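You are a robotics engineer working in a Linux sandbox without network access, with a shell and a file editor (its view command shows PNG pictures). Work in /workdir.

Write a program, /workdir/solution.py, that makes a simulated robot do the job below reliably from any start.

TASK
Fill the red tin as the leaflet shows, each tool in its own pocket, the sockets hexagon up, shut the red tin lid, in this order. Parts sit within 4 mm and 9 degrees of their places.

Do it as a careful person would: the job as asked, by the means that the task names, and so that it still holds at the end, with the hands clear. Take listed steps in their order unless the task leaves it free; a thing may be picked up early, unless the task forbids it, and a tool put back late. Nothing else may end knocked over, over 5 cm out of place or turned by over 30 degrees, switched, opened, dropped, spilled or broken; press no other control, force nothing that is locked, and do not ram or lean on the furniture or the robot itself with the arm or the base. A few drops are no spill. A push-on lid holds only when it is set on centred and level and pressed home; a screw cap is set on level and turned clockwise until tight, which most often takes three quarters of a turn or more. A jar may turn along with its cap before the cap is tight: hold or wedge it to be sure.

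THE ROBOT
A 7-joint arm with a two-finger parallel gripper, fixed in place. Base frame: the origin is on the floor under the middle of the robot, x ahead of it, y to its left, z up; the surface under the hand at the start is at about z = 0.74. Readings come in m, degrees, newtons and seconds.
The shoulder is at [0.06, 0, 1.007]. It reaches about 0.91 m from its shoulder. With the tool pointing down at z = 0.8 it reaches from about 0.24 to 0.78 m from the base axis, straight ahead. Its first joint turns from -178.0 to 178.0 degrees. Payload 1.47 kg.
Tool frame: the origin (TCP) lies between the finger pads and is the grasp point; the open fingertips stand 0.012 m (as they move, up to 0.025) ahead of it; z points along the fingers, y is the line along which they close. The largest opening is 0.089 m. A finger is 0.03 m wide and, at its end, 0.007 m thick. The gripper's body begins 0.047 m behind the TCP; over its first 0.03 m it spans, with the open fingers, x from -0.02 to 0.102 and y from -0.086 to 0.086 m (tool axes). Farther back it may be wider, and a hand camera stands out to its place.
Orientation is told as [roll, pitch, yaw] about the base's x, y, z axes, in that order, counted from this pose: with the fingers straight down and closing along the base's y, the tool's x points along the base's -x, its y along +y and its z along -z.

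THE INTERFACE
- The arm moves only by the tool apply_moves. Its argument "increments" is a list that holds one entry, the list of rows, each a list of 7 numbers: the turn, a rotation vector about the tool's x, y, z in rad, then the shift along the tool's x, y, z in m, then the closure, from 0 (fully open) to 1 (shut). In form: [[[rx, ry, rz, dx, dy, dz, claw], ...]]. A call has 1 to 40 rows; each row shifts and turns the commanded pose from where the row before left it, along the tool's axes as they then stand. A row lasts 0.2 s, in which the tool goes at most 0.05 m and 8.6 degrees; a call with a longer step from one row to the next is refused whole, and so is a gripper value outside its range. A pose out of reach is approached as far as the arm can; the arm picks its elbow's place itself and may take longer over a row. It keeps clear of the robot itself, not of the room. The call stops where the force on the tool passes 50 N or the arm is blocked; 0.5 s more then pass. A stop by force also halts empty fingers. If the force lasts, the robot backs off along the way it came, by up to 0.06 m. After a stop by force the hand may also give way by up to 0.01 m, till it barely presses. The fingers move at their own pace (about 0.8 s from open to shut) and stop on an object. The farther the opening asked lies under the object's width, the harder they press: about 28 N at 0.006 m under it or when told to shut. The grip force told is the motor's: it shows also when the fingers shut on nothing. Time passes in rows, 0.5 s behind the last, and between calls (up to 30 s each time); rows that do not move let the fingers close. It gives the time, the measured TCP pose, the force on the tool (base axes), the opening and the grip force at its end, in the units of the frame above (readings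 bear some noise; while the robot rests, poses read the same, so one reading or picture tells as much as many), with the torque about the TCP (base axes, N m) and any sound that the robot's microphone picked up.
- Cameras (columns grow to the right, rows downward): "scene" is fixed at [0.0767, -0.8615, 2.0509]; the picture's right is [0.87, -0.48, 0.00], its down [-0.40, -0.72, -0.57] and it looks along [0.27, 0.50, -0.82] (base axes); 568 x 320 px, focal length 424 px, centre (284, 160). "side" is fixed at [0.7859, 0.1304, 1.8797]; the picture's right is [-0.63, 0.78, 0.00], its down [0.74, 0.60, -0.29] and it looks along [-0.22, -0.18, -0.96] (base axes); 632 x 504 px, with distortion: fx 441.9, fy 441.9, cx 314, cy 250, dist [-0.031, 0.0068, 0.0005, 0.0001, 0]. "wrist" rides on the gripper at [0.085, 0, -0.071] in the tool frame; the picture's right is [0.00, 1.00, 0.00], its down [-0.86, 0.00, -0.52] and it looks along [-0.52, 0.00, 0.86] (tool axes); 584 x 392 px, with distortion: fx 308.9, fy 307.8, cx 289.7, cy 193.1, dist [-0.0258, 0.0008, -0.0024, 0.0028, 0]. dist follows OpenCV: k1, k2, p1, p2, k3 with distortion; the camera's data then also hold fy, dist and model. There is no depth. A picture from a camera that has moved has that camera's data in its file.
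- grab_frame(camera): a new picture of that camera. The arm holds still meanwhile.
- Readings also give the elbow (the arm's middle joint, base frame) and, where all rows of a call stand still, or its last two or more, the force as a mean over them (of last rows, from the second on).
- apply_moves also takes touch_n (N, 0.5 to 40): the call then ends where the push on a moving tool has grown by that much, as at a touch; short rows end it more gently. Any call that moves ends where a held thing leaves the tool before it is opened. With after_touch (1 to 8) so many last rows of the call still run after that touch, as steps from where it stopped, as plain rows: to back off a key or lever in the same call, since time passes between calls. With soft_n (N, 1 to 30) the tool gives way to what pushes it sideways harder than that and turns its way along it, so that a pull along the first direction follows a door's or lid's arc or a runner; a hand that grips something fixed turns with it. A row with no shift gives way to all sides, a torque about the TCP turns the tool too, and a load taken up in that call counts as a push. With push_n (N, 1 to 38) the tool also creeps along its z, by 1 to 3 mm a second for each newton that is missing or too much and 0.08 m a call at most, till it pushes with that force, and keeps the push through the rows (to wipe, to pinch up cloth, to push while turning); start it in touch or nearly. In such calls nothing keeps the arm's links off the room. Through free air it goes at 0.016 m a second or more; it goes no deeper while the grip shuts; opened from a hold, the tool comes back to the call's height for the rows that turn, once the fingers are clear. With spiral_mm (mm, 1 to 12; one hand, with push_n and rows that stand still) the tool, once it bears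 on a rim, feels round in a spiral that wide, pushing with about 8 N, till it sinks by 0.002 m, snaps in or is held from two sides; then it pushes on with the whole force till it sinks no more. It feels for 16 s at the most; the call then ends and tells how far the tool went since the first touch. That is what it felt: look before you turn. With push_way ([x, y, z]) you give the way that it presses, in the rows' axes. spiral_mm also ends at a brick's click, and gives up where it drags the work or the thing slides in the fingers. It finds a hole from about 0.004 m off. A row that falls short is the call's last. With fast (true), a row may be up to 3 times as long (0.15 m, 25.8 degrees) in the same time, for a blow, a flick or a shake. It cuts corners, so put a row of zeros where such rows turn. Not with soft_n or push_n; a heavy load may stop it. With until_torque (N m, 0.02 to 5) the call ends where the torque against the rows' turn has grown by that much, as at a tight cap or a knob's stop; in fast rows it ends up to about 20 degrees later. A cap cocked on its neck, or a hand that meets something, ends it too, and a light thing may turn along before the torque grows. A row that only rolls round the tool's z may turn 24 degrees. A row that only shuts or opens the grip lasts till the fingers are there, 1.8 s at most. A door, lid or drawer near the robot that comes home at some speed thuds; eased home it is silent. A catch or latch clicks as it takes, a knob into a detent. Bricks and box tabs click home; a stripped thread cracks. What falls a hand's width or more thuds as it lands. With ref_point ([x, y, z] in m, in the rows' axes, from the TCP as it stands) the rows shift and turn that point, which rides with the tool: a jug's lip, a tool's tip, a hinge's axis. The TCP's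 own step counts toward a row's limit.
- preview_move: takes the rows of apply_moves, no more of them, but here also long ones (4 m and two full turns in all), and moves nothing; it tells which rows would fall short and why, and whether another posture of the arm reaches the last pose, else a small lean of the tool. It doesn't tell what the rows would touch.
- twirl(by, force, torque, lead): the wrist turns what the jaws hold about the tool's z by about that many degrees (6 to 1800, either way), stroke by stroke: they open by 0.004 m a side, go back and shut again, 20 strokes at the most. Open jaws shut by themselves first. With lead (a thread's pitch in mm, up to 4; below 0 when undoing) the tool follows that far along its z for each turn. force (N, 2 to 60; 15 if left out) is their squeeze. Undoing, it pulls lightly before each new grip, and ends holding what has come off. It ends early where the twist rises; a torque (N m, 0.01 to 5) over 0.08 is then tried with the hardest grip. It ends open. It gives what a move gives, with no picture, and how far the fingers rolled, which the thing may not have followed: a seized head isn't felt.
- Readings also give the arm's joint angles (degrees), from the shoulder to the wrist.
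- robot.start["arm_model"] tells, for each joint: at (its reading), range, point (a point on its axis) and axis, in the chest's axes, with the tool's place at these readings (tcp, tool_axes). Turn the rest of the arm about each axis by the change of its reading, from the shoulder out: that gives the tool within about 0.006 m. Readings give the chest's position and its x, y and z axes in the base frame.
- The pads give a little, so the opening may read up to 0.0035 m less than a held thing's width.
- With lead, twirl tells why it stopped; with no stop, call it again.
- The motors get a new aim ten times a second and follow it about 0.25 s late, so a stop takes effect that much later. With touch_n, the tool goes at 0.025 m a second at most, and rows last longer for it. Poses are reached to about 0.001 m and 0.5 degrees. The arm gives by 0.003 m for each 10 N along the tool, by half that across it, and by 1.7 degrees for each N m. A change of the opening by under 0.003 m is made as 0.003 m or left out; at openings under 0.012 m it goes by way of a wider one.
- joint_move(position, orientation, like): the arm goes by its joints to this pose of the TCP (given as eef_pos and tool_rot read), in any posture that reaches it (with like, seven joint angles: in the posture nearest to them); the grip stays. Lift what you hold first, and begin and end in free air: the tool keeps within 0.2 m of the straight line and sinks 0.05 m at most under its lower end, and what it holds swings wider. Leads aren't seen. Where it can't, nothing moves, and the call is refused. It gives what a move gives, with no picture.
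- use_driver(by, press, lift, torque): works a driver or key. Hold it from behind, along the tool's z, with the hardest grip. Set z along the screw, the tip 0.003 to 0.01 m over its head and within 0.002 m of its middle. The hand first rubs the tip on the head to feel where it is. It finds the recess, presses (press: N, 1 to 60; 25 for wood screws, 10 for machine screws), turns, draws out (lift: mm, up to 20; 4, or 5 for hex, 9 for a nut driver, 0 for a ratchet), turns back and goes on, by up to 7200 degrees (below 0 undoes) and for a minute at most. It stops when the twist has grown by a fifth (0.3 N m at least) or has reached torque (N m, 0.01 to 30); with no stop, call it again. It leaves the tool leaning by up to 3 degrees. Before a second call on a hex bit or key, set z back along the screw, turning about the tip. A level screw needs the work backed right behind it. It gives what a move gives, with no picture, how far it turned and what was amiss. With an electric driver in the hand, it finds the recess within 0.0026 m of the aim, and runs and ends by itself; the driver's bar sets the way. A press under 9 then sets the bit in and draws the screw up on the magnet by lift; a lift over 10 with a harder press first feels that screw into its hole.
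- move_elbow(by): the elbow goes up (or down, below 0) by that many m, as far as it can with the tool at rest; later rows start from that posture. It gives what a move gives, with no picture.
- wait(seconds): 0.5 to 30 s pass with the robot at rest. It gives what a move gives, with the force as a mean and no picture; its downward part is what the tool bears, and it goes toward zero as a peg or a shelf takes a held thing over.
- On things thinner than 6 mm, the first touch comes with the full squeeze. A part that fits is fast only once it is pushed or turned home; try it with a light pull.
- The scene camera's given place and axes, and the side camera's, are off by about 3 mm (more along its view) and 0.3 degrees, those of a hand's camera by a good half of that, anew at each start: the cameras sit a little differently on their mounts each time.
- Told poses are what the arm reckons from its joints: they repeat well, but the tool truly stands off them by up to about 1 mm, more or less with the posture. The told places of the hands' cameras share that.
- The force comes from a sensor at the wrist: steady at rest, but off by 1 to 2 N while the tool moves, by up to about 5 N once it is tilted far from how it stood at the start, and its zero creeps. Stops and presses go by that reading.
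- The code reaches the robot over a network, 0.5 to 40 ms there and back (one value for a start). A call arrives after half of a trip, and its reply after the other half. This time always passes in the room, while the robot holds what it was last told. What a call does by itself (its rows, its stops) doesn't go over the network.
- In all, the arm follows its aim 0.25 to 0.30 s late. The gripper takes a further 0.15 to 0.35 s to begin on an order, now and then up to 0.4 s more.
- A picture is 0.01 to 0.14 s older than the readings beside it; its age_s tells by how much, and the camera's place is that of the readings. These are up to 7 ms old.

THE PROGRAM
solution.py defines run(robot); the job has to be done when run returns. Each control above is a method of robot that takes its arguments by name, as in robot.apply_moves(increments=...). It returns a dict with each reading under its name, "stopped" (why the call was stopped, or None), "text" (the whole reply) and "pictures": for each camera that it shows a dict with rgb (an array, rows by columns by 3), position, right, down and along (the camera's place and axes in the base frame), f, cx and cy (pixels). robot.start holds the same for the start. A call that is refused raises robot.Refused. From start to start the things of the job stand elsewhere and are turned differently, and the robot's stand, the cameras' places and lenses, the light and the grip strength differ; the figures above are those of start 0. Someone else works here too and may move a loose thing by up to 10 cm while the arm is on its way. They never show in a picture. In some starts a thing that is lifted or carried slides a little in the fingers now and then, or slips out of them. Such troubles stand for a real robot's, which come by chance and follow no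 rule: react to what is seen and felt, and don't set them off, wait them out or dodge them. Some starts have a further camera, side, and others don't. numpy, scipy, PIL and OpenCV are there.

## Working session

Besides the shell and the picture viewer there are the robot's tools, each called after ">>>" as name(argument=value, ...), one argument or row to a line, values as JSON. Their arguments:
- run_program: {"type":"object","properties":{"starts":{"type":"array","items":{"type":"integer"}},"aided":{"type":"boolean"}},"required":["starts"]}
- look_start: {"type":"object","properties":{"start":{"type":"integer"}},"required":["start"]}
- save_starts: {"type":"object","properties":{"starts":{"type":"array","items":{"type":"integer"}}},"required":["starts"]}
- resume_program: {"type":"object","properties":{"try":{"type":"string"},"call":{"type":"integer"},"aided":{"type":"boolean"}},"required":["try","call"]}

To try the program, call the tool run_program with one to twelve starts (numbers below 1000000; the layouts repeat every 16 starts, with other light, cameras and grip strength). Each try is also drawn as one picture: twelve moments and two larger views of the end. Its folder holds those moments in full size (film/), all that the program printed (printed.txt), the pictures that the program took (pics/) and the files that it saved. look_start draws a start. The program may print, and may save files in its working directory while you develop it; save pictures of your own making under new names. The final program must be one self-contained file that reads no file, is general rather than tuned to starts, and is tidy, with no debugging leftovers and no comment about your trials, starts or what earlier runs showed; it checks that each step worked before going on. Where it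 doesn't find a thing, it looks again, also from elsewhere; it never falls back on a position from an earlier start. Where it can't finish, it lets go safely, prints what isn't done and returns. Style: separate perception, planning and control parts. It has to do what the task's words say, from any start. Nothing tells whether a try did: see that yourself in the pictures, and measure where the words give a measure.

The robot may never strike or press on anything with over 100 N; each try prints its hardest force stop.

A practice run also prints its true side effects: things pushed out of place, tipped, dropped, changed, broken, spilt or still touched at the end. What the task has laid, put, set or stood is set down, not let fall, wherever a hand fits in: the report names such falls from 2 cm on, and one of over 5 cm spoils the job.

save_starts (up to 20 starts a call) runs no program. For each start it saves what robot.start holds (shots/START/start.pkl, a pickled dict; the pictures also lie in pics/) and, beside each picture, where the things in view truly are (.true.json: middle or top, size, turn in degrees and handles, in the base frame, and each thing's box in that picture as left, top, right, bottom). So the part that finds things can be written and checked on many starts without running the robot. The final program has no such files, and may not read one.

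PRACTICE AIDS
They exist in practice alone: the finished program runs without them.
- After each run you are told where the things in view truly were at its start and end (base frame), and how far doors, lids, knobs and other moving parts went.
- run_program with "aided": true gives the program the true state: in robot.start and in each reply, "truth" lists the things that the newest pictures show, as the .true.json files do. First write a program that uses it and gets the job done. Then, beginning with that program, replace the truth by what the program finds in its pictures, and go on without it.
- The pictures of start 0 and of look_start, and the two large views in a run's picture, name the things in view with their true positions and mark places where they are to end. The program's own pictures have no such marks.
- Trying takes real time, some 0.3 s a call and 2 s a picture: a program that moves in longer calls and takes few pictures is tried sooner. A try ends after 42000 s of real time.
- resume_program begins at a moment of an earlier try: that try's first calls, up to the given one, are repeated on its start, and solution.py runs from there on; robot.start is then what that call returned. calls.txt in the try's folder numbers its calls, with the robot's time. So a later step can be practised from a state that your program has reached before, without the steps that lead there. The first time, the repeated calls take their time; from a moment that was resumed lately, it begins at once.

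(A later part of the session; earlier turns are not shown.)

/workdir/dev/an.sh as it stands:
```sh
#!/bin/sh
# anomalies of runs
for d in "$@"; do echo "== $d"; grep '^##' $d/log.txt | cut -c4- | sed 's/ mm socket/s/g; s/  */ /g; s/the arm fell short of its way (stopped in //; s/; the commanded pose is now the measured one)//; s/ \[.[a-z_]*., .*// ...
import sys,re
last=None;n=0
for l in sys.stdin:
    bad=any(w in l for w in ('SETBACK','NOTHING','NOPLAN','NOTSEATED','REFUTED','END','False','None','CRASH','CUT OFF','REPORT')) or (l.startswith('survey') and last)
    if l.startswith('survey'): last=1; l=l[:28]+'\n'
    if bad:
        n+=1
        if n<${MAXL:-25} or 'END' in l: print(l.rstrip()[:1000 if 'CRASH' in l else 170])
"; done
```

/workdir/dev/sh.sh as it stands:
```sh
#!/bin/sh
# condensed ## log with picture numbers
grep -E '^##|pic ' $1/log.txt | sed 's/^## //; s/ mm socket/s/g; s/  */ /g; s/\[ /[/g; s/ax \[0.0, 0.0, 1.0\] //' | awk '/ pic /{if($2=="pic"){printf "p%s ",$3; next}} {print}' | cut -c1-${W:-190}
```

```bash
cd /workdir; cat src/e_parts.py; sed -n 1,120p src/f_details.py
```

```text
# ======================================================================================
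# Perception: finding and measuring the tools
# ======================================================================================

EVEN_ODDS = 0.42        # evidence above this speaks for a tool, below it against
STAND_INS = [SOCKETS[0], SOCKETS[1], SOCKETS[3], SOCKETS[7], BITS[0]]


@cache
def skin(kind, standing):
    """Patches of a tool's surface in its own frame: place, normal, area, evidence layer, and whether it mirrors."""
    patches = []

    def add_disc(centre, frame, radius, layer, mirror):
        for share, count in ((0.28, 5), (0.66, 10), (0.89, 14)):
            for way in circle(count) @ frame.T:
                patches.append([*(centre + share * radius * way), *frame[:, 2], np.pi * radius ** 2 / 29, layer, mirror])

    for index, (start, end, radius) in enumerate(kind.body):
        painted = kind.family == "bit" and index == 0
        start += kind.sink if painted and standing else 0
        count = int(np.ceil((end - start) / (4 * MM if kind.half_length > 0.05 else 2.5 * MM)))
        for along, (y, z, _) in product(start + (np.arange(count) + 0.5) / count * (end - start), circle(20)):
            area = (end - start) / count * 2 * np.pi * radius / 20
            patches.append([along, radius * y, radius * z, 0, y, z, area, BRIGHT, not painted])
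    if kind.head:
        place, radius, half = kind.head
        add_disc(np.array([place, 0, half]), np.eye(3), radius - 1.5 * MM, ANY, False)
    elif standing:
        add_disc(np.array([kind.half_length, 0, 0]), turn((0, 1, 0), 90), kind.body[-1, 2], ANY, False)
    patches = np.array(patches, float)
    return patches[:, :3], patches[:, 3:6], patches[:, 6] / MM ** 2, patches[:, 7].astype(int), patches[:, 8] > 0


def telling_patches(part, eye):
    """The patches that stand out when seen from a point: their places, apparent areas in mm2, and layers.

    Chrome stands out only where it mirrors what is above; elsewhere it takes on the look of the ground.
    """
    places, normals, areas, layers, mirror = skin(part.kind, part.standing)
    sight = unit(part.pose.local(eye) - places)
    facing = dot(sight, normals)
    upward = (2 * facing[:, None] * normals - sight) @ part.pose.R[2]
    areas = areas * np.maximum(facing, 0) * np.where(mirror, np.clip(0.5 + 1.5 * upward, 0, 1), 1)
    telling = areas >= 0.03 * areas.max()
    return places[telling], areas[telling], layers[telling]


def support(evidences, part, changes):
    """For small changes of a part's pose (shift, yaw, pitch): the area that stands out, and the area in sight."""
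    turns = Rotation.from_rotvec(np.outer(changes[:, 3], UP) + np.outer(changes[:, 4], part.pose.y)).as_matrix()
    middle, (outstanding, in_sight) = changed(part, changes.mean(axis=0)), np.zeros((2, len(changes)))
    for evidence in evidences:
        places, areas, layers = telling_patches(middle, evidence.view.camera.p)
        points = part.pose.p + changes[:, None, :3] + (places @ part.pose.R.T) @ turns.transpose(0, 2, 1)
        found = evidence.view.at(evidence.maps, points)
        outstanding += np.where(layers == ANY, found[..., ANY], found[..., BRIGHT]) @ areas
        in_sight += found[..., KNOWN] @ areas
    return outstanding, in_sight


def unrest(part, changes, bench):
    """For small changes of a lying part's pose: a penalty for reaching into the ground, and a slight one for height."""
    along = np.concatenate([np.linspace(start, end, 5) for start, end, _ in part.kind.body])
    axes = part.pose.x + np.cross(np.outer(changes[:, 3], UP) + np.outer(changes[:, 4], part.pose.y), part.pose.x)
    places = part.pose.p + changes[:, None, :3] + along[:, None] * axes[:, None]
    sunk = (bench.floor(places, foam=TROUGH_W) + np.repeat(part.kind.body[:, 2], 5) - places[..., 2]).max(axis=1) / MM
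    return 0.03 * np.maximum(sunk - 0.3, 0) ** 2 + 0.002 * changes[:, 2] / MM


def changed(part, change):
    rotation = Rotation.from_rotvec(change[3] * UP + change[4] * part.pose.y).as_matrix()
    return Part(part.kind, Pose.along(part.pose.p + change[:3], rotation @ part.pose.x))


@dataclass(frozen=True, eq=False)
class Match:
    """How well the pictures bear out a part."""
    part: Part
    score: float        # mm2 that speak for it less those against, over all views
    quality: float      # the share of it that stands out
    views: float        # how many whole views of it that amounts to

    @staticmethod
    def of(evidences, part):
        (outstanding,), (in_sight,) = support(evidences, part, np.zeros((1, 5)))
        whole = telling_patches(part, part.pose.p + UP)[1].sum()
        return Match(part, outstanding - EVEN_ODDS * in_sight, outstanding / max(in_sight, 1), in_sight / max(whole, 1))


def climb(rate, spread, rounds=10):
    """The change that a function of many changes rates highest, by a narrowing random search around none."""
    chance, best = np.random.default_rng(0), np.zeros(len(spread))
    for _ in range(rounds):
        steps = chance.normal(size=(8 * np.count_nonzero(spread), len(spread))) * spread
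        steps = np.vstack([steps, -steps])
        good = steps[np.argsort(-rate(best + steps))[:len(steps) // 5]]
        best, spread = best + good.mean(axis=0), 0.4 * spread + 0.6 * np.sqrt(np.mean(good ** 2, axis=0))
    return best


def fit_part(evidences, bench, part, spread, rounds=10):
    """The pose near the given one that the evidence bears out best; standing parts keep their height."""
    evidences = [evidence for evidence in evidences if evidence.sees(part.pose.p)]
    lever = max(part.kind.half_length, 0.02)

    def rate(changes):
        outstanding, in_sight = support(evidences, part, changes)
        return outstanding - EVEN_ODDS * in_sight - (0 if part.standing else in_sight.mean() * unrest(part, changes, bench))

    freedom = np.array([1, 1, 0, 0, 0] if part.standing else [1, 1, 0.7, 1.3 / lever, 0.7 / lever])
    return Match.of(evidences, changed(part, climb(rate, spread * freedom, rounds)))


def footprint(part, step):
    """What stands out of a part seen from above, as a grid of areas around its middle."""
    places, areas, _ = telling_patches(part, part.pose.p + UP)
    reach = int(part.kind.half_length / step) + 3
    cells = np.round((places @ part.pose.R.T)[:, :2] / step).astype(int) + reach
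    grid = np.zeros((2 * reach + 1,) * 2, np.float32)
    np.add.at(grid, tuple(cells.T), areas)
    return cv2.GaussianBlur(grid, (0, 0), 0.7)


def proposals(evidences, bench, window, kinds):
    """Rough poses of these kinds, standing or lying, wherever a window of the ground looks like them."""
    tin, step, margin = bench.tin, 2 * MM, max(kind.half_length for kind in kinds)
    ground = plane_grid(tin, *(window + (-margin, margin)), step)
    places = tin.local(ground)[..., :2]
    ground = ground + floor_level(places)[..., None] * UP
    inside = np.all((places >= window[:, 0]) & (places <= window[:, 1]), axis=-1)

    @cache
    def odds(height):
        layers = mean_evidence(evidences, ground + height * UP)
        return ((layers[..., ANY] + layers[..., BRIGHT]) / 2 - 0.3) * np.minimum(layers[..., KNOWN], 1)

    for kind, standing in product(kinds, (True, False)):
        if standing and not kind.upright:
            continue
        axes = [UP] if standing else circle(16 if kind.upright else 60)
        height = (30 * MM if kind.family == "socket" else 22 * MM) if standing else (7 * MM if kind.family == "bit" else 17 * MM)
        best, choice = np.zeros(inside.shape), np.zeros(inside.shape, int)
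        for index, axis in enumerate(axes):
            shape = footprint(Part(kind, Pose.along(np.zeros(3), axis)), step)
            score = cv2.filter2D(odds(height), -1, shape, borderType=cv2.BORDER_CONSTANT) * inside
            best, choice = np.maximum(best, score), np.where(score > best, index, choice)
        peaks = np.argwhere((best == ndimage.maximum_filter(best, 11)) & (best > 0.5))
        for row, column in sorted(peaks, key=lambda at: -best[tuple(at)])[:20 if kind.upright else 6]:
            axis, foot = tin.R @ axes[choice[row, column]], ground[row, column]
            if standing:
                yield from bench.stands(kind, foot)
            else:
                centre = foot + UP * (kind.radius if kind.upright else 10 * MM)
                yield from (Part(kind, Pose.along(centre, way * axis)) for way in ((1,) if kind.family == "socket" else (1, -1)))


def intersect(a, b):
    """Whether two parts would pass through each other."""
    radius = a.kind.body[:, 2].min()
    axis = a.pose.point(np.outer(np.linspace(-1, 1, 15) * (a.kind.half_length - radius), (1, 0, 0)))
    return min(solid.distance(axis).min() for solid in part_solids(b)) < radius - 3 * MM


def find_parts(views, bench, window, missing, others):
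    """The loose tools in a window of the ground. Sockets and bits come as stand-ins of their family."""
    def merit(match):
        part = match.part
        in_rack = part.kind.family == "bit" and part.standing and any(rack.distance(part.pose.p) < 0.01 for rack in bench.racks)
        return match.score * (2.5 if in_rack else 1)

    families = {kind.family for kind in missing}
    kinds = [kind for kind in STAND_INS if kind.family in families]
    kinds += [kind for kind in missing if not kind.upright and all(other.kind is not kind for other in others)]
    evidences, found = [Evidence(view, bench, others) for view in views], []
    for group in ([k for k in kinds if k.half_length > 0.05], [k for k in kinds if k.half_length <= 0.05]):
        rough = proposals(evidences, bench, window, group) if group else ()
        for match in sorted((fit_part(evidences, bench, part, 3.5 * MM) for part in rough), key=merit, reverse=True):
            part = match.part
            if any(intersect(part, other) or (other.kind is part.kind and not part.kind.upright)
                   for other in [earlier.part for earlier in found] + list(others)):
                continue
            match = Match.of(evidences, part)
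            if match.quality > 0.48 and match.views > 0.6 and match.score > 8:
                found.append(match)
                for evidence in evidences:
                    evidence.discount([part])
    return found

# ======================================================================================
# Perception: which tool it is, and which way up
# ======================================================================================

SHANK_SHADE = np.array([-0.55, 0.15, 0.05])      # the tone of a bit's side less that of its ring
CLEAR_RIM = 0.15                                 # the least contrast of a standing socket's upper edge


@dataclass(frozen=True)
class Rim:
    """The upper edge of a standing socket."""
    centre: np.ndarray
    axis: np.ndarray
    radius: float
    contrast: float = 0.0

    @staticmethod
    def of(socket):
        axis = socket.pose.x * np.sign(socket.pose.x[2])
        return Rim(socket.pose.p + socket.kind.half_length * axis, axis, socket.kind.radius)

    def socket(self):
        kind = min(SOCKETS, key=lambda kind: abs(kind.radius - 0.2 * MM - self.radius))
        return Part(kind, Pose.along(self.centre - kind.half_length * self.axis, self.axis))


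def fit_rim(views, rim, shift, rise=0.0, tilt=0.0, grow=0.0):
    """The circle near the given one that is brightest just inside and darkest just outside."""
    frame = Pose.along(rim.centre, rim.axis)
    ring = circle(48)[:, :2] @ frame.R[:, 1:].T

    def tilted(changes):
        return Rotation.from_rotvec(changes[:, 3:5] @ frame.R[:, 1:].T).as_matrix()

    def rate(changes):
        spokes, total, seen = ring @ tilted(changes).transpose(0, 2, 1), 0, 1e-3
        for view in views:
            band = max(0.9 * np.linalg.norm(view.camera.p - rim.centre) / view.focal[0], 0.4 * MM)
            inner, outer = (view.at(view.grey, rim.centre + changes[:, None, :3] + spokes * (rim.radius + changes[:, None, 5:] + side))
                            for side in (-band, band))
            clear = view.at(view.free, rim.centre + rim.radius * ring) > 0.5
            step = (inner - outer) / (inner + outer + 60)
            total, seen = total + (step / np.sqrt(np.abs(step) + 0.05)) @ clear, seen + clear.sum()
        return total / seen

    best = climb(rate, np.array([shift, shift, rise, np.radians(tilt), np.radians(tilt), grow]), rounds=14)[None]
    return Rim(rim.centre + best[0, :3], tilted(best)[0] @ rim.axis, rim.radius + best[0, 5], rate(best)[0])


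def find_rim(views, socket):
    """The rim of a socket that stands about there, upright unless it clearly leans or is raised."""
    rough = Rim.of(socket)
    upright = max((fit_rim(views, replace(rough, radius=rough.radius + more), 1.2 * MM, grow=0.8 * MM)
                   for more in (-1.5 * MM, 0, 1.5 * MM)), key=lambda rim: rim.contrast)
    leaning = max((fit_rim(views, replace(upright, centre=upright.centre + UP * rise), 1.2 * MM, 2 * MM, 10, 0.6 * MM)
                   for rise in (-4 * MM, 0, 4 * MM)), key=lambda rim: rim.contrast)
    for _ in range(2):
        leaning = fit_rim(views, leaning, 1 * MM, 1.5 * MM, 8, 0.5 * MM)
    if leaning.contrast < 1.25 * upright.contrast or angle_between(leaning.axis, UP) > 32:
        return upright
    return leaning if angle_between(leaning.axis, UP) > 6 else replace(leaning, axis=UP)


def ring_size(view, rim):
    """The diameter of the bright ring on a socket's top, and the weight that this reading deserves.

    The ring is hard to measure where it mirrors the dark hand.
    """
    step = 0.1 * MM
    spokes = circle(48)[:, :2] @ Pose.along(rim.centre, rim.axis).R[:, 1:].T
    spokes = spokes[view.at(view.free, rim.centre + rim.radius * spokes) > 0.5]
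    if len(spokes) < 16:
        return 2 * rim.radius - 2 * MM, (3 * MM) ** -2
    radii = rim.radius - 0.9 * MM + np.arange(-40, 41) * step
    grey = view.at(view.grey, rim.centre + spokes[:, None] * radii[:, None])
    blur = 1.2 * np.linalg.norm(view.camera.p - rim.centre) / view.focal[0] / step
    ridge = -ndimage.gaussian_filter1d(grey, blur, axis=1, order=2) * blur ** 2
    peak = 27 + ridge.mean(axis=0)[27:54].argmax()
    clarity = np.percentile(ridge[:, peak] / (grey[:, peak] + 30), 25)
    return 2 * radii[peak], (0.15 * MM + 0.9 * MM * max(1 - clarity / 0.075, 0) ** 1.5) ** -2


def fit_lying(evidences, bench, socket):
    """A socket on its side that fits the evidence about as well as this standing one, or None."""
    middle = socket.pose.p + UP * (socket.kind.radius - socket.kind.half_length)
    best = max((fit_part(evidences, bench, Part(socket.kind, Pose.along(middle, axis)), 2.5 * MM) for axis in circle(12)[:6]),
               key=lambda match: match.score)
    return best.part if best.quality > Match.of(evidences, socket).quality - 0.1 else None


def near_side(view, part, radius, along, around):
    """Points on the side of a part that faces the camera; rows go round it, columns along it."""
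    facing = unit(part.pose.local(view.camera.p) * (0, 1, 1))
    spokes = np.outer(np.cos(np.radians(around)), facing) + np.outer(np.sin(np.radians(around)), np.cross(facing, (1, 0, 0)))
    return part.pose.point(radius * spokes[:, None] + np.outer(along, (1, 0, 0)))


def hexagon_ahead(views, socket):
    """Above zero if the socket's axis points to its hexagon: its number is printed on that half."""
    along, votes = np.arange(-13, 13.1, 0.25) * MM, []
    half = (along > 1.4 * MM) & (along < 7.6 * MM)
    for view in views:
        points = near_side(view, socket, socket.kind.radius - 0.3 * MM, along, np.linspace(-55, 55, 31))
        if view.at(view.free, points).min() > 0.5 and 15 < angle_between(socket.pose.x, view.camera.p - socket.pose.p) < 165:
            detail = np.abs(ndimage.gaussian_filter1d(np.log(view.at(view.grey, points) + 25), 2.5, axis=1, order=1))
            votes.append(np.log((detail[:, half].mean() + 1e-3) / (detail[:, half[::-1]].mean() + 1e-3)))
    return np.mean(votes) if votes else 0.0


def shank_tint(views, bit):
    """The tone of a bit's painted shank."""
    tones = [view.at(view.tone, near_side(view, bit, 3.2 * MM, np.linspace(-2.5, 2.5, 5) * MM, np.linspace(-30, 30, 5)))
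             for view in views]
    return np.median(np.reshape(tones, (-1, 3)), axis=0)


def tint_gap(a, b):
    return np.linalg.norm((a - b) / (0.8, 0.25, 0.1))
```

>>> run_program(
  starts=[152,153,154,155,156,157,158,159],
)

```text
start 152: the program ran to its end; ended at 1975 s after 1079 calls; force stops 0; side effects: none; picture: runs/029_start152/film.png
truly, at the start (base frame, m): twenty-two millimetre chrome socket middle [0.653, 0.114, 0.767], turned -158.0 degrees; nineteen millimetre chrome socket middle [0.421, -0.292, 0.755], turned 82.0 degrees; seventeen millimetre chrome socket middle [0.408, -0.117, 0.755], turned 29.0 degrees; fifteen millimetre chrome socket middle [0.619, -0.023, 0.767], turned -90.0 degrees; fourteen millimetre chrome socket middle [0.491, 0.153, 0.755], turned 25.0 degrees; thirteen millimetre chrome socket middle [0.443, -0.227, 0.755], turned -55.0 degrees; twelve millimetre chrome socket middle [0.734, 0.004, 0.767], turned 149.0 degrees; eleven millimetre chrome socket middle [0.58, -0.049, 0.767], turned -176.0 degrees; ten millimetre chrome socket middle [0.499, 0.035, 0.767], turned -90.0 degrees; yellow hex bit middle [0.692, 0.103, 0.769], turned -90.0 degrees; orange square bit middle [0.692, 0.043, 0.769], turned -90.0 degrees; white triangle bit middle [0.692, 0.073, 0.769], turned -90.0 degrees; large knurled ratchet middle [0.607, -0.412, 0.766], turned -2.0 degrees; small knurled ratchet middle [0.569, -0.484, 0.772], turned 0.0 degrees; long chrome extension middle [0.567, -0.527, 0.765], turned 0.0 degrees; short chrome extension middle [0.447, -0.609, 0.747], turned 168.0 degrees
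truly, at the end (base frame, m): twenty-two millimetre chrome socket middle [0.613, -0.112, 0.772], turned -173.0 degrees; nineteen millimetre chrome socket middle [0.613, -0.149, 0.772], turned 82.0 degrees; seventeen millimetre chrome socket middle [0.614, -0.184, 0.772], turned 29.0 degrees; fifteen millimetre chrome socket middle [0.614, -0.217, 0.772], turned -60.0 degrees; fourteen millimetre chrome socket middle [0.613, -0.248, 0.772], turned 25.0 degrees; thirteen millimetre chrome socket middle [0.613, -0.277, 0.772], turned -55.0 degrees; twelve millimetre chrome socket middle [0.614, -0.305, 0.772], turned 163.0 degrees; eleven millimetre chrome socket middle [0.613, -0.332, 0.772], turned 169.0 degrees; ten millimetre chrome socket middle [0.613, -0.359, 0.772], turned -90.0 degrees; red cross bit middle [0.571, -0.31, 0.774], turned -79.0 degrees; blue flat bit middle [0.539, -0.31, 0.774], turned -89.0 degrees; white triangle bit middle [0.585, -0.012, 0.767], turned 136.0 degrees; large knurled ratchet middle [0.57, -0.189, 0.775], turned -90.0 degrees; small knurled ratchet middle [0.536, -0.168, 0.776], turned 90.0 degrees; long chrome extension middle [0.504, -0.172, 0.769], turned -90.0 degrees; short chrome extension middle [0.502, -0.312, 0.769], turned -90.0 degrees
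truly, parts that move: red tin lid turns from 0 (shut) to 130 (open) degrees: 130 at the start, 130 to 130 on the way, 130 at the end
Not in the tin: white bit
The lid is not shut.

start 153: the program ran to its end; ended at 2416 s after 1284 calls; force stops 0; side effects: none; picture: runs/029_start153/film.png
truly, at the start (base frame, m): twenty-two millimetre chrome socket middle [0.726, 0.247, 0.755], turned 123.0 degrees; nineteen millimetre chrome socket middle [0.534, 0.144, 0.767], turned -84.0 degrees; seventeen millimetre chrome socket middle [0.559, 0.193, 0.767], turned -90.0 degrees; fifteen millimetre chrome socket middle [0.626, 0.039, 0.767], turned -102.0 degrees; fourteen millimetre chrome socket middle [0.458, 0.249, 0.755], turned 169.0 degrees; thirteen millimetre chrome socket middle [0.411, 0.107, 0.755], turned -35.0 degrees; twelve millimetre chrome socket middle [0.583, 0.237, 0.755], turned 147.0 degrees; eleven millimetre chrome socket middle [0.661, 0.084, 0.767], turned -19.0 degrees; ten millimetre chrome socket middle [0.463, 0.286, 0.755], turned -146.0 degrees; red cross bit middle [0.692, 0.083, 0.769], turned -90.0 degrees; yellow hex bit middle [0.692, 0.203, 0.769], turned -90.0 degrees; green star bit middle [0.692, 0.113, 0.769], turned -90.0 degrees; blue flat bit middle [0.692, 0.053, 0.769], turned -90.0 degrees; orange square bit middle [0.692, 0.143, 0.769], turned -90.0 degrees; white triangle bit middle [0.692, 0.173, 0.769], turned -90.0 degrees; large knurled ratchet middle [0.581, -0.332, 0.771], turned 0.0 degrees
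truly, at the end (base frame, m): twenty-two millimetre chrome socket middle [0.613, -0.012, 0.772], turned 124.0 degrees; nineteen millimetre chrome socket middle [0.614, -0.05, 0.772], turned -82.0 degrees; seventeen millimetre chrome socket middle [0.613, -0.085, 0.772], turned -90.0 degrees; fifteen millimetre chrome socket middle [0.653, -0.035, 0.776], turned 180.0 degrees; fourteen millimetre chrome socket middle [0.613, -0.147, 0.772], turned 169.0 degrees; thirteen millimetre chrome socket middle [0.614, -0.176, 0.772], turned -35.0 degrees; twelve millimetre chrome socket middle [0.613, -0.205, 0.772], turned 143.0 degrees; eleven millimetre chrome socket middle [0.614, -0.232, 0.772], turned -94.0 degrees; ten millimetre chrome socket middle [0.614, -0.259, 0.772], turned -160.0 degrees; red cross bit middle [0.571, -0.209, 0.774], turned -89.0 degrees; yellow hex bit middle [0.571, -0.234, 0.774], turned -90.0 degrees; green star bit middle [0.571, -0.257, 0.774], turned -90.0 degrees; blue flat bit middle [0.539, -0.21, 0.774], turned -122.0 degrees; orange square bit middle [0.539, -0.233, 0.774], turned -90.0 degrees; white triangle bit middle [0.539, -0.258, 0.774], turned -90.0 degrees; large knurled ratchet middle [0.57, -0.088, 0.775], turned -90.0 degrees
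truly, parts that move: red tin lid turns from 0 (shut) to 130 (open) degrees: 130 at the start, 130 to 130 on the way, 130 at the end
Not in the tin: 15 mm socket
The lid is not shut.

start 154: the program ran to its end; ended at 1346 s after 717 calls; force stops 0; side effects: none; picture: runs/029_start154/film.png
truly, at the start (base frame, m): twenty-two millimetre chrome socket middle [0.782, 0.161, 0.767], turned 140.0 degrees; nineteen millimetre chrome socket middle [0.508, 0.071, 0.767], turned 72.0 degrees; seventeen millimetre chrome socket middle [0.609, 0.193, 0.767], turned -90.0 degrees; fifteen millimetre chrome socket middle [0.786, 0.077, 0.767], turned -44.0 degrees; fourteen millimetre chrome socket middle [0.547, 0.241, 0.755], turned 107.0 degrees; thirteen millimetre chrome socket middle [0.597, 0.043, 0.767], turned 118.0 degrees; twelve millimetre chrome socket middle [0.707, 0.165, 0.767], turned 88.0 degrees; eleven millimetre chrome socket middle [0.62, 0.084, 0.767], turned 5.0 degrees; ten millimetre chrome socket middle [0.476, 0.133, 0.755], turned -29.0 degrees; red cross bit middle [0.742, 0.083, 0.769], turned -90.0 degrees; yellow hex bit middle [0.742, 0.203, 0.769], turned -90.0 degrees; green star bit middle [0.742, 0.113, 0.769], turned -90.0 degrees; blue flat bit middle [0.742, 0.053, 0.769], turned -90.0 degrees; orange square bit middle [0.742, 0.143, 0.769], turned -90.0 degrees; white triangle bit middle [0.742, 0.173, 0.769], turned -90.0 degrees; large knurled ratchet middle [0.631, -0.332, 0.771], turned 0.0 degrees
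truly, at the end (base frame, m): twenty-two millimetre chrome socket middle [0.664, -0.011, 0.772], turned 140.0 degrees; nineteen millimetre chrome socket middle [0.664, -0.049, 0.772], turned 72.0 degrees; seventeen millimetre chrome socket middle [0.662, -0.084, 0.772], turned -91.0 degrees; fifteen millimetre chrome socket middle [0.663, -0.116, 0.772], turned -74.0 degrees; fourteen millimetre chrome socket middle [0.663, -0.148, 0.772], turned 107.0 degrees; thirteen millimetre chrome socket middle [0.663, -0.176, 0.772], turned 118.0 degrees; twelve millimetre chrome socket middle [0.663, -0.205, 0.772], turned 177.0 degrees; eleven millimetre chrome socket middle [0.663, -0.232, 0.772], turned 4.0 degrees; ten millimetre chrome socket middle [0.664, -0.258, 0.772], turned -29.0 degrees; large knurled ratchet middle [0.62, -0.089, 0.775], turned -90.0 degrees; small knurled ratchet middle [0.586, -0.068, 0.776], turned 90.0 degrees; long chrome extension middle [0.554, -0.072, 0.769], turned -90.0 degrees; short chrome extension middle [0.553, -0.211, 0.769], turned -90.0 degrees; red tin lid middle [0.605, -0.132, 0.791], turned to -0.0 degrees (shut 0.0, open 130.0); red tin middle [0.605, -0.132, 0.762], turned -90.0 degrees; grey work board middle [0.667, -0.132, 0.752], turned -90.0 degrees
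truly, parts that move: red tin lid turns from 0 (shut) to 130 (open) degrees: 130 at the start, -0 to 130 on the way, -0 at the end

start 155: the program ran to its end; ended at 1333 s after 699 calls; force stops 0; side effects: none; picture: runs/029_start155/film.png
truly, at the start (base frame, m): twenty-two millimetre chrome socket middle [0.793, 0.207, 0.767], turned -36.0 degrees; nineteen millimetre chrome socket middle [0.509, 0.107, 0.767], turned 159.0 degrees; seventeen millimetre chrome socket middle [0.609, 0.193, 0.767], turned -90.0 degrees; fifteen millimetre chrome socket middle [0.669, 0.077, 0.767], turned -90.0 degrees; fourteen millimetre chrome socket middle [0.55, 0.249, 0.755], turned -126.0 degrees; thirteen millimetre chrome socket middle [0.598, 0.26, 0.749], turned 177.0 degrees; twelve millimetre chrome socket middle [0.682, 0.212, 0.767], turned 92.0 degrees; eleven millimetre chrome socket middle [0.804, 0.052, 0.767], turned -5.0 degrees; ten millimetre chrome socket middle [0.532, 0.164, 0.767], turned -58.0 degrees; red cross bit middle [0.742, 0.083, 0.769], turned -90.0 degrees; yellow hex bit middle [0.742, 0.203, 0.769], turned -90.0 degrees; green star bit middle [0.742, 0.113, 0.769], turned -90.0 degrees; blue flat bit middle [0.742, 0.053, 0.769], turned -90.0 degrees; orange square bit middle [0.742, 0.143, 0.769], turned -90.0 degrees; white triangle bit middle [0.742, 0.173, 0.769], turned -90.0 degrees; large knurled ratchet middle [0.631, -0.332, 0.771], turned 0.0 degrees
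truly, at the end (base frame, m): twenty-two millimetre chrome socket middle [0.663, -0.011, 0.772], turned -66.0 degrees; nineteen millimetre chrome socket middle [0.663, -0.05, 0.772], turned 159.0 degrees; seventeen millimetre chrome socket middle [0.663, -0.085, 0.772], turned -90.0 degrees; fifteen millimetre chrome socket middle [0.663, -0.117, 0.772], turned -90.0 degrees; fourteen millimetre chrome socket middle [0.663, -0.147, 0.772], turned -126.0 degrees; thirteen millimetre chrome socket middle [0.664, -0.177, 0.772], turned 1.0 degrees; twelve millimetre chrome socket middle [0.664, -0.205, 0.772], turned 92.0 degrees; eleven millimetre chrome socket middle [0.663, -0.232, 0.772], turned -5.0 degrees; ten millimetre chrome socket middle [0.663, -0.259, 0.772], turned -59.0 degrees; red cross bit middle [0.621, -0.21, 0.774], turned -90.0 degrees; yellow hex bit middle [0.621, -0.234, 0.774], turned -90.0 degrees; green star bit middle [0.621, -0.257, 0.774], turned -90.0 degrees; blue flat bit middle [0.589, -0.21, 0.774], turned -90.0 degrees; orange square bit middle [0.589, -0.234, 0.774], turned -90.0 degrees; white triangle bit middle [0.589, -0.258, 0.774], turned -90.0 degrees; large knurled ratchet middle [0.619, -0.089, 0.775], turned -90.0 degrees

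start 156: the program ran to its end; ended at 1237 s after 648 calls; force stops 0; side effects: none; picture: runs/029_start156/film.png
truly, at the start (base frame, m): twenty-two millimetre chrome socket middle [0.74, 0.277, 0.767], turned 140.0 degrees; nineteen millimetre chrome socket middle [0.439, 0.141, 0.759], turned 144.0 degrees; seventeen millimetre chrome socket middle [0.562, 0.268, 0.767], turned -73.0 degrees; fifteen millimetre chrome socket middle [0.632, 0.139, 0.767], turned 17.0 degrees; fourteen millimetre chrome socket middle [0.428, 0.266, 0.755], turned 169.0 degrees; thirteen millimetre chrome socket middle [0.42, 0.214, 0.755], turned -71.0 degrees; twelve millimetre chrome socket middle [0.604, 0.275, 0.767], turned -156.0 degrees; eleven millimetre chrome socket middle [0.571, 0.146, 0.767], turned 168.0 degrees; ten millimetre chrome socket middle [0.445, 0.321, 0.755], turned -65.0 degrees; red cross bit middle [0.692, 0.133, 0.769], turned -90.0 degrees; green star bit middle [0.692, 0.163, 0.769], turned -90.0 degrees; blue flat bit middle [0.692, 0.103, 0.769], turned -90.0 degrees; orange square bit middle [0.692, 0.193, 0.769], turned -90.0 degrees; white triangle bit middle [0.692, 0.223, 0.769], turned -90.0 degrees; large knurled ratchet middle [0.58, -0.282, 0.771], turned 0.0 degrees; small knurled ratchet middle [0.569, -0.334, 0.772], turned 0.0 degrees
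truly, at the end (base frame, m): twenty-two millimetre chrome socket middle [0.613, 0.037, 0.772], turned 125.0 degrees; nineteen millimetre chrome socket middle [0.613, 0.001, 0.772], turned 42.0 degrees; seventeen millimetre chrome socket middle [0.614, -0.034, 0.772], turned -14.0 degrees; fifteen millimetre chrome socket middle [0.613, -0.067, 0.772], turned 16.0 degrees; fourteen millimetre chrome socket middle [0.612, -0.098, 0.772], turned 169.0 degrees; thirteen millimetre chrome socket middle [0.614, -0.127, 0.772], turned -71.0 degrees; twelve millimetre chrome socket middle [0.613, -0.155, 0.772], turned -157.0 degrees; eleven millimetre chrome socket middle [0.613, -0.182, 0.772], turned 168.0 degrees; ten millimetre chrome socket middle [0.613, -0.208, 0.772], turned -65.0 degrees; large knurled ratchet middle [0.57, -0.039, 0.775], turned -90.0 degrees; small knurled ratchet middle [0.535, -0.019, 0.776], turned 90.0 degrees; long chrome extension middle [0.503, -0.023, 0.769], turned -90.0 degrees; short chrome extension middle [0.503, -0.162, 0.769], turned -90.0 degrees; red tin lid middle [0.555, -0.082, 0.791], turned to -0.0 degrees (shut 0.0, open 130.0); red tin middle [0.555, -0.082, 0.762], turned -90.0 degrees; grey work board middle [0.617, -0.082, 0.752], turned -90.0 degrees
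truly, parts that move: red tin lid turns from 0 (shut) to 130 (open) degrees: 130 at the start, -0 to 130 on the way, -0 at the end

start 157: the program ran to its end; ended at 1428 s after 742 calls; force stops 0; side effects: none; picture: runs/029_start157/film.png
truly, at the start (base frame, m): twenty-two millimetre chrome socket middle [0.659, 0.1, 0.767], turned 10.0 degrees; nineteen millimetre chrome socket middle [0.406, 0.101, 0.755], turned -132.0 degrees; seventeen millimetre chrome socket middle [0.539, 0.19, 0.767], turned -64.0 degrees; fifteen millimetre chrome socket middle [0.74, 0.073, 0.767], turned -91.0 degrees; fourteen millimetre chrome socket middle [0.487, 0.156, 0.767], turned -51.0 degrees; thirteen millimetre chrome socket middle [0.423, -0.045, 0.755], turned -107.0 degrees; twelve millimetre chrome socket middle [0.756, 0.258, 0.749], turned 179.0 degrees; eleven millimetre chrome socket middle [0.559, 0.077, 0.767], turned -90.0 degrees; ten millimetre chrome socket middle [0.433, 0.202, 0.755], turned -50.0 degrees; red cross bit middle [0.692, 0.083, 0.769], turned -90.0 degrees; yellow hex bit middle [0.692, 0.203, 0.769], turned -90.0 degrees; green star bit middle [0.692, 0.113, 0.769], turned -90.0 degrees; blue flat bit middle [0.692, 0.053, 0.769], turned -90.0 degrees; orange square bit middle [0.692, 0.143, 0.769], turned -90.0 degrees; white triangle bit middle [0.692, 0.173, 0.769], turned -90.0 degrees; large knurled ratchet middle [0.581, -0.332, 0.771], turned 0.0 degrees
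truly, at the end (base frame, m): twenty-two millimetre chrome socket middle [0.613, -0.012, 0.772], turned 54.0 degrees; nineteen millimetre chrome socket middle [0.614, -0.049, 0.772], turned -132.0 degrees; seventeen millimetre chrome socket middle [0.613, -0.085, 0.772], turned -64.0 degrees; fifteen millimetre chrome socket middle [0.612, -0.117, 0.772], turned -91.0 degrees; fourteen millimetre chrome socket middle [0.613, -0.147, 0.772], turned -50.0 degrees; thirteen millimetre chrome socket middle [0.613, -0.177, 0.772], turned -107.0 degrees; twelve millimetre chrome socket middle [0.613, -0.204, 0.772], turned -149.0 degrees; eleven millimetre chrome socket middle [0.613, -0.232, 0.772], turned -90.0 degrees; ten millimetre chrome socket middle [0.613, -0.258, 0.772], turned -65.0 degrees; large knurled ratchet middle [0.57, -0.089, 0.775], turned -90.0 degrees; small knurled ratchet middle [0.535, -0.069, 0.776], turned 90.0 degrees; long chrome extension middle [0.504, -0.073, 0.769], turned -90.0 degrees; short chrome extension middle [0.504, -0.212, 0.769], turned -90.0 degrees; red tin lid middle [0.555, -0.132, 0.791], turned to -0.0 degrees (shut 0.0, open 130.0); red tin middle [0.555, -0.132, 0.762], turned -90.0 degrees; grey work board middle [0.617, -0.132, 0.752], turned -90.0 degrees
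truly, parts that move: red tin lid turns from 0 (shut) to 130 (open) degrees: 130 at the start, -0 to 130 on the way, -0 at the end

start 158: the program ran to its end; ended at 1173 s after 616 calls; force stops 0; side effects: none; picture: runs/029_start158/film.png
truly, at the start (base frame, m): twenty-two millimetre chrome socket middle [0.65, 0.076, 0.767], turned 156.0 degrees; nineteen millimetre chrome socket middle [0.423, -0.025, 0.755], turned 73.0 degrees; seventeen millimetre chrome socket middle [0.459, 0.05, 0.767], turned 26.0 degrees; fifteen millimetre chrome socket middle [0.745, 0.045, 0.767], turned -85.0 degrees; fourteen millimetre chrome socket middle [0.49, 0.22, 0.755], turned -165.0 degrees; thirteen millimetre chrome socket middle [0.417, -0.071, 0.755], turned -41.0 degrees; twelve millimetre chrome socket middle [0.745, 0.114, 0.767], turned -98.0 degrees; eleven millimetre chrome socket middle [0.596, 0.037, 0.767], turned -58.0 degrees; ten millimetre chrome socket middle [0.441, 0.214, 0.755], turned 124.0 degrees; red cross bit middle [0.692, 0.033, 0.769], turned -90.0 degrees; yellow hex bit middle [0.692, 0.153, 0.769], turned -90.0 degrees; green star bit middle [0.692, 0.063, 0.769], turned -90.0 degrees; blue flat bit middle [0.692, 0.003, 0.769], turned -90.0 degrees; orange square bit middle [0.692, 0.093, 0.769], turned -90.0 degrees; white triangle bit middle [0.692, 0.123, 0.769], turned -90.0 degrees; large knurled ratchet middle [0.581, -0.382, 0.771], turned 0.0 degrees
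truly, at the end (base frame, m): twenty-two millimetre chrome socket middle [0.613, -0.062, 0.772], turned 125.0 degrees; nineteen millimetre chrome socket middle [0.613, -0.099, 0.772], turned 73.0 degrees; seventeen millimetre chrome socket middle [0.613, -0.135, 0.772], turned 26.0 degrees; fifteen millimetre chrome socket middle [0.613, -0.167, 0.772], turned -84.0 degrees; fourteen millimetre chrome socket middle [0.614, -0.197, 0.772], turned -165.0 degrees; thirteen millimetre chrome socket middle [0.613, -0.226, 0.772], turned -41.0 degrees; twelve millimetre chrome socket middle [0.613, -0.255, 0.772], turned -98.0 degrees; eleven millimetre chrome socket middle [0.612, -0.282, 0.772], turned -59.0 degrees; large knurled ratchet middle [0.57, -0.139, 0.775], turned -90.0 degrees; small knurled ratchet middle [0.535, -0.118, 0.776], turned 90.0 degrees; long chrome extension middle [0.504, -0.123, 0.769], turned -90.0 degrees; short chrome extension middle [0.502, -0.262, 0.769], turned -91.0 degrees; red tin lid middle [0.555, -0.182, 0.791], turned to -0.0 degrees (shut 0.0, open 130.0); red tin middle [0.555, -0.182, 0.762], turned -90.0 degrees; grey work board middle [0.617, -0.182, 0.752], turned -90.0 degrees
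truly, parts that move: red tin lid turns from 0 (shut) to 130 (open) degrees: 130 at the start, -0 to 130 on the way, -0 at the end

start 159: the program ran to its end; ended at 1606 s after 880 calls; force stops 0; side effects: none; picture: runs/029_start159/film.png
truly, at the start (base frame, m): twenty-two millimetre chrome socket middle [0.743, 0.266, 0.767], turned -15.0 degrees; nineteen millimetre chrome socket middle [0.463, 0.093, 0.767], turned -78.0 degrees; seventeen millimetre chrome socket middle [0.438, 0.051, 0.755], turned -94.0 degrees; fifteen millimetre chrome socket middle [0.6, 0.111, 0.767], turned -54.0 degrees; fourteen millimetre chrome socket middle [0.477, 0.32, 0.755], turned 10.0 degrees; thirteen millimetre chrome socket middle [0.436, 0.149, 0.755], turned -60.0 degrees; twelve millimetre chrome socket middle [0.591, 0.29, 0.755], turned -35.0 degrees; eleven millimetre chrome socket middle [0.757, 0.093, 0.767], turned 74.0 degrees; ten millimetre chrome socket middle [0.491, 0.26, 0.767], turned -4.0 degrees; red cross bit middle [0.692, 0.133, 0.769], turned -90.0 degrees; yellow hex bit middle [0.692, 0.253, 0.769], turned -90.0 degrees; green star bit middle [0.692, 0.163, 0.769], turned -90.0 degrees; blue flat bit middle [0.692, 0.103, 0.769], turned -90.0 degrees; orange square bit middle [0.692, 0.193, 0.769], turned -90.0 degrees; white triangle bit middle [0.692, 0.223, 0.769], turned -90.0 degrees; large knurled ratchet middle [0.581, -0.282, 0.771], turned 0.0 degrees
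truly, at the end (base frame, m): twenty-two millimetre chrome socket middle [0.613, 0.039, 0.772], turned 11.0 degrees; nineteen millimetre chrome socket middle [0.614, 0.0, 0.772], turned -138.0 degrees; seventeen millimetre chrome socket middle [0.613, -0.035, 0.772], turned -154.0 degrees; fifteen millimetre chrome socket middle [0.613, -0.066, 0.772], turned -54.0 degrees; fourteen millimetre chrome socket middle [0.613, -0.098, 0.772], turned 10.0 degrees; thirteen millimetre chrome socket middle [0.613, -0.127, 0.772], turned -52.0 degrees; twelve millimetre chrome socket middle [0.613, -0.155, 0.772], turned -35.0 degrees; eleven millimetre chrome socket middle [0.613, -0.182, 0.772], turned 60.0 degrees; ten millimetre chrome socket middle [0.613, -0.209, 0.772], turned -3.0 degrees; large knurled ratchet middle [0.57, -0.039, 0.775], turned -90.0 degrees; small knurled ratchet middle [0.536, -0.018, 0.776], turned 90.0 degrees; long chrome extension middle [0.503, -0.022, 0.769], turned -90.0 degrees; short chrome extension middle [0.502, -0.161, 0.769], turned -90.0 degrees; red tin lid middle [0.555, -0.082, 0.791], turned to -0.0 degrees (shut 0.0, open 130.0); red tin middle [0.555, -0.082, 0.762], turned -90.0 degrees; grey work board middle [0.617, -0.082, 0.752], turned -90.0 degrees
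truly, parts that move: red tin lid turns from 0 (shut) to 130 (open) degrees: 130 at the start, -0 to 130 on the way, -0 at the end
```

```bash
cd /workdir; MAXL=22 dev/an.sh runs/029* | cut -c1-150; cat runs/029_start155/printed.txt; tail -12 runs/029_start155/log.txt | cut -c1-200
```

```text
== runs/029_start152
SETBACK whitebit row 6: the held thing left the tool call 449 pic 122
survey 6 loose, 5 missing, r
study 3 views NOTHING at [30.4 219.6 -1.8]
survey 5 loose, 5 missing, r
study 3 views NOTHING at [30.5 219.3 -2.3]
survey 5 loose, 5 missing, r
study 3 views NOTHING at [30.5 219.4 -2.3]
survey 4 loose, 5 missing, r
survey 5 loose, 5 missing, r
study 3 views NOTHING at [30.1 219.6 -2.3]
in_its_seat NOTSEATED checkseat white bit [-16. -126. 5.] ax [0.0, 0.0, 1.0]
survey 0 loose, 1 missing, r
survey 0 loose, 1 missing, r
survey 0 loose, 1 missing, r
survey 1 loose, 1 missing, r
study 3 views NOTHING at [30.1 219.6 -2.3]
in_its_seat NOTSEATED checkseat white bit [-16. -126. 5.] ax [0.0, 0.0, 1.0]
END 1079 calls 336 pics 1974.7 s
== runs/029_start153
study 3 views NOTHING at [-20.8 276.1 -2.3]
survey 20 loose, 19 missing,
study 3 views NOTHING at [61.3 -55.7 3. ]
SETBACK 15mmsocke row 7: the held thing left the tool call 335 pic 118
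in_its_seat NOTSEATED checkseat 15s [57.9 14.9 3. ] ax [0.0, 0.0, 1.0]
survey 15 loose, 16 missing,
survey 16 loose, 16 missing,
study 3 views NOTHING at [61.3 -55.8 3. ]
survey 15 loose, 16 missing,
survey 16 loose, 16 missing,
study 3 views NOTHING at [55.8 -136.4 3. ]
SETBACK largeratc the tool does not go into its pocket call 930 pic 314
in_its_seat NOTSEATED checkseat large ratchet [14.1 43.4 -1. ] ax [0.0, -1.0, 0.0]
SETBACK largeratc the tool does not go into its pocket call 983 pic 322
in_its_seat NOTSEATED checkseat large ratchet [14.1 43.4 -1. ] ax [0.0, -1.0, 0.0]
in_its_seat NOTSEATED checkseat 15s [57.9 14.9 3. ] ax [0.0, 0.0, 1.0]
survey 0 loose, 1 missing, r
survey 0 loose, 1 missing, r
survey 0 loose, 1 missing, r
survey 0 loose, 1 missing, r
in_its_seat NOTSEATED checkseat 15s [57.9 14.9 3. ] ax [0.0, 0.0, 1.0]
END 1284 calls 429 pics 2416.2 s
== runs/029_start154
study 3 views NOTHING at [3.9 325.3 -2.3]
survey 20 loose, 19 missing,
study 3 views NOTHING at [61.7 -56.1 3. ]
END 717 calls 189 pics 1346.3 s
== runs/029_start155
END 699 calls 178 pics 1332.7 s
== runs/029_start156
END 648 calls 169 pics 1237.3 s
== runs/029_start157
study 3 views NOTHING at [-69.2 288.1 -2.3]
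survey 20 loose, 19 missing,
study 3 views NOTHING at [61.6 -56. 3. ]
END 742 calls 194 pics 1427.7 s
== runs/029_start158
END 616 calls 164 pics 1172.7 s
== runs/029_start159
study 3 views NOTHING at [-119. 231.3 -14.3]
survey 21 loose, 19 missing,
study 3 views NOTHING at [61.6 -56.1 3. ]
SETBACK 22mmsocke the tool does not go into its pocket call 305 pic 103
in_its_seat NOTSEATED checkseat 22s [57.9 119.7 3. ] ax [0.0, 0.0, 1.0]
SETBACK largeratc the tool does not go into its pocket call 657 pic 170
in_its_seat NOTSEATED checkseat large ratchet [14.1 43.4 -1. ] ax [-0.0, -1.0, 0.0]
SETBACK largeratc row 4: the held thing left the tool call 686 pic 177
survey 4 loose, 4 missing, r
END 880 calls 230 pics 1606.3 s
692 pic 178 shortexte_shutlid
## lid_angle 0.0 
693 apply 1  t 1315.5 [0.5009, -0.1313, 1.0689] [0.1, 25.8, -179.5] F [0.4, -0.7, 0.3] w 0.0887 0.0 [-8, -22, -10, 131, 6, 47, -22]  
694 apply 1  t 1317.3 [0.5009, -0.1313, 1.0689] [0.1, 25.8, -179.5] F [0.3, -0.7, 0.1] w 0.0 22.6 [-8, -22, -10, 131, 6, 47, -22]  
695 apply 8  t 1319.4 [0.5463, -0.1309, 0.8894] [-0.3, -0.2, -180.0] F [0.2, -0.7, 0.2] w 0.0 22.2 [-7, 12, -9, 116, 2, 53, -17]  
696 apply 32 {'touch_n': 10} t 1325.2 [0.546, -0.1301, 0.8202] [-0.3, -0.1, -180.0] F [0.1, -0.6, 1.1] w 0.0 22.0 [-7, 18, -8, 120, 4, 42, -18] stopped in row 27: the force on the tool changed by as m
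697 apply 4  t 1326.6 [0.5462, -0.1303, 0.8348] [-0.3, -0.1, -180.0] F [0.4, -0.5, 0.2] w 0.0 22.2 [-7, 17, -8, 119, 4, 44, -18]  
698 apply 14 {'touch_n': 2} t 1329.8 [0.5459, -0.1315, 0.82] [-0.3, -0.1, -180.0] F [0.2, -0.4, 0.5] w 0.0 22.1 [-8, 18, -8, 120, 4, 42, -18] stopped in row 13: the force on the tool changed by as muc
699 apply 12  t 1332.7 [0.5454, -0.1305, 0.9398] [-0.1, 0.2, -180.0] F [0.2, -0.7, 0.5] w 0.0 22.6 [-7, 8, -9, 112, 2, 60, -16]  
## press_lid True 
## CPU 116
## END 699 calls 178 pics 1332.7 s
```

View /workdir/runs/029_start155/film.png

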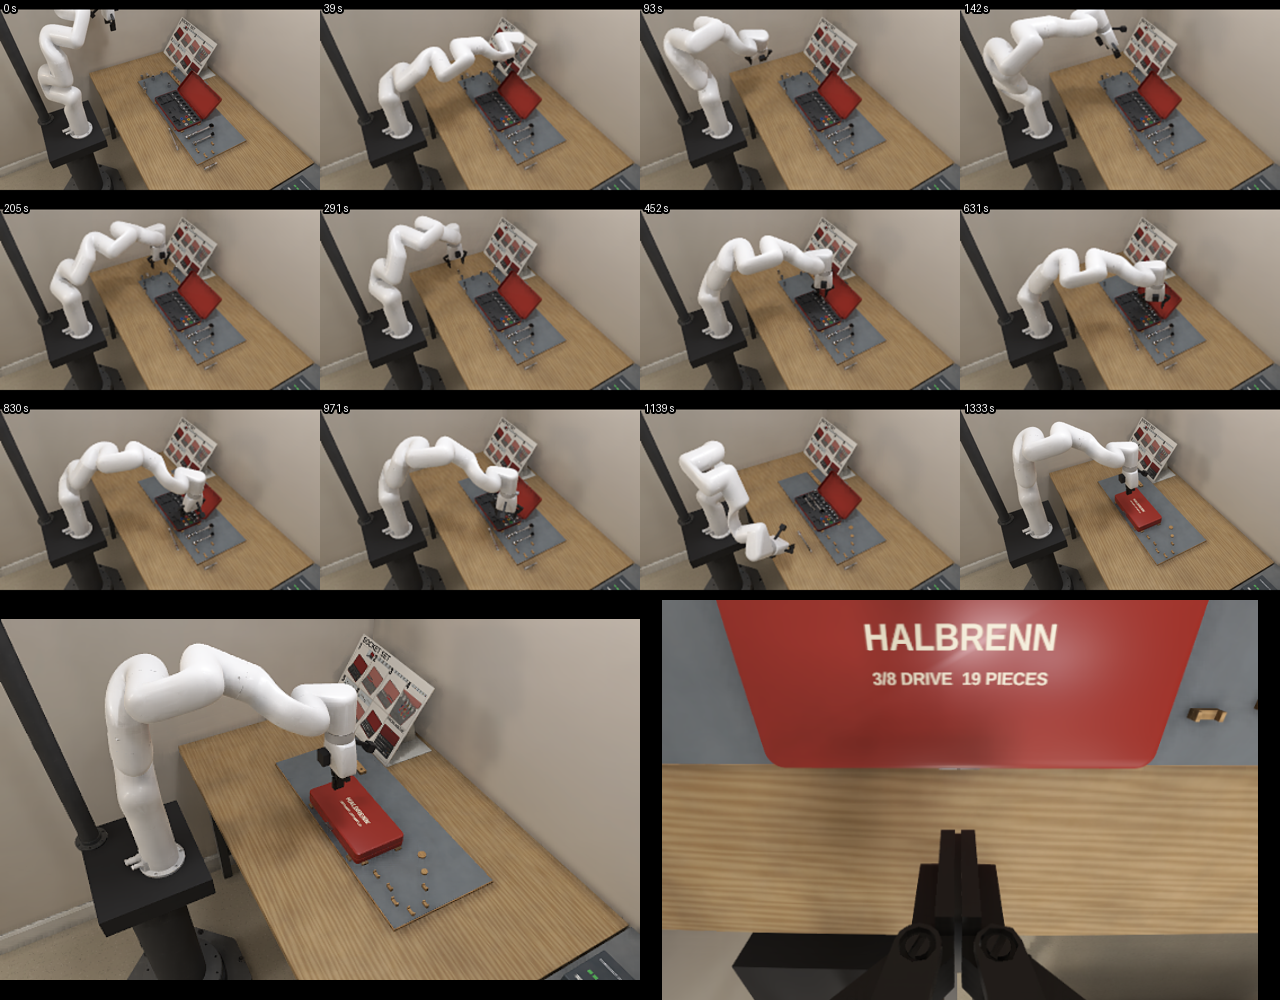

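```bash
cd /workdir; W=170 dev/sh.sh runs/029_start152 | sed -n '/SETBACK/,$p' | head -14; cat dev/t_st.py
```

```text
SETBACK whitebit the arm fell short of its way (stopped in row 6: the held thing left the tool; the commanded pose is now the measured one) call 449 pic 122 ['travel', 'g
p123 p124 p125 p126 p127 p128 p129 p130 p131 p132 p133 p134 p135 p136 survey 6 loose, 5 missing, rough: long exte[12 -295]; large rat[51 -179]; small rat[14 -252]; short 
p137 p138 p139 p140 study 4 views red bit [129.5 251.2 -3.2] ax [0.05, -1.0, -0.0] 
plan_step VIA red bit pick [-87. 0. -0.] place [90. 0. 0.] w 7.0 o 19.0 goal [70. 260. -13.8] 
p141 confirm red bit [129.5 251.2 -3.2] ax [0.05, -1.0, -0.0] 
lower short -0.9 
p142 p143 p144 p145 study 4 views red bit [70.4 258.9 -14.1] ax [0.0, 1.0, 0.0] 
plan_step VIA red bit pick [90. 60. -0.] place [75. -30. 0.] w 6.8 o 18.8 goal [30. 220. -2.3] 
p146 confirm red bit [70.4 258.9 -14.1] ax [0.0, 1.0, 0.0] 
lower short 0.2 
p147 p148 p149 study 3 views NOTHING at [30.4 219.6 -1.8] 
p150 p151 p152 p153 p154 p155 p156 p157 p158 p159 p160 p161 p162 p163 survey 5 loose, 5 missing, rough: long exte[12 -295]; large rat[51 -179]; small rat[14 -252]; short 
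p164 p165 p166 study 3 views NOTHING at [30.5 219.3 -2.3] 
p167 p168 p169 p170 study 4 views short extension [-107.7 -376.8 -21.9] ax [0.98, -0.2, 0.06] 
# re-run a study: run first_pic count u v
from lib import *
for a in sys.argv[1:]:
    r,n,c,u,v=a.split(','); d=glob.glob(f'runs/{r}')[0]; m,b=bench_of(d); V=[view(pf(d,int(n)+i),m) for i in range(int(c))]; parts=parts_of(pic(pf(d,int(n))))
    place=b.tin.point((float(u)*MM,float(v)*MM,0)); me=min(parts,key=lambda q:np.linalg.norm((q.pose.p-place)[:2])); others=[q for q in parts if q is not me]
    missing=[k for k in LEAFLET_ORDER if not any(q.kind is k and q.at_home(b.tin) for q in parts)]
    s=study(V,b,me.pose.p,missing,others); print(a,s and (s.part.kind.name,b.tin.local(s.part.pose.p)*1e3,s.part.pose.x,[round(x*1e3,1) for x,_ in s.rings]))
    if s and not s.part.standing:
        ims=[]
        for v_ in V:
            im=up(v_.picture['rgb'],3); draw(im,v_,s.part,k=3); ims.append(crop(im,v_,place,50,3))
        save(np.hstack(ims))
```

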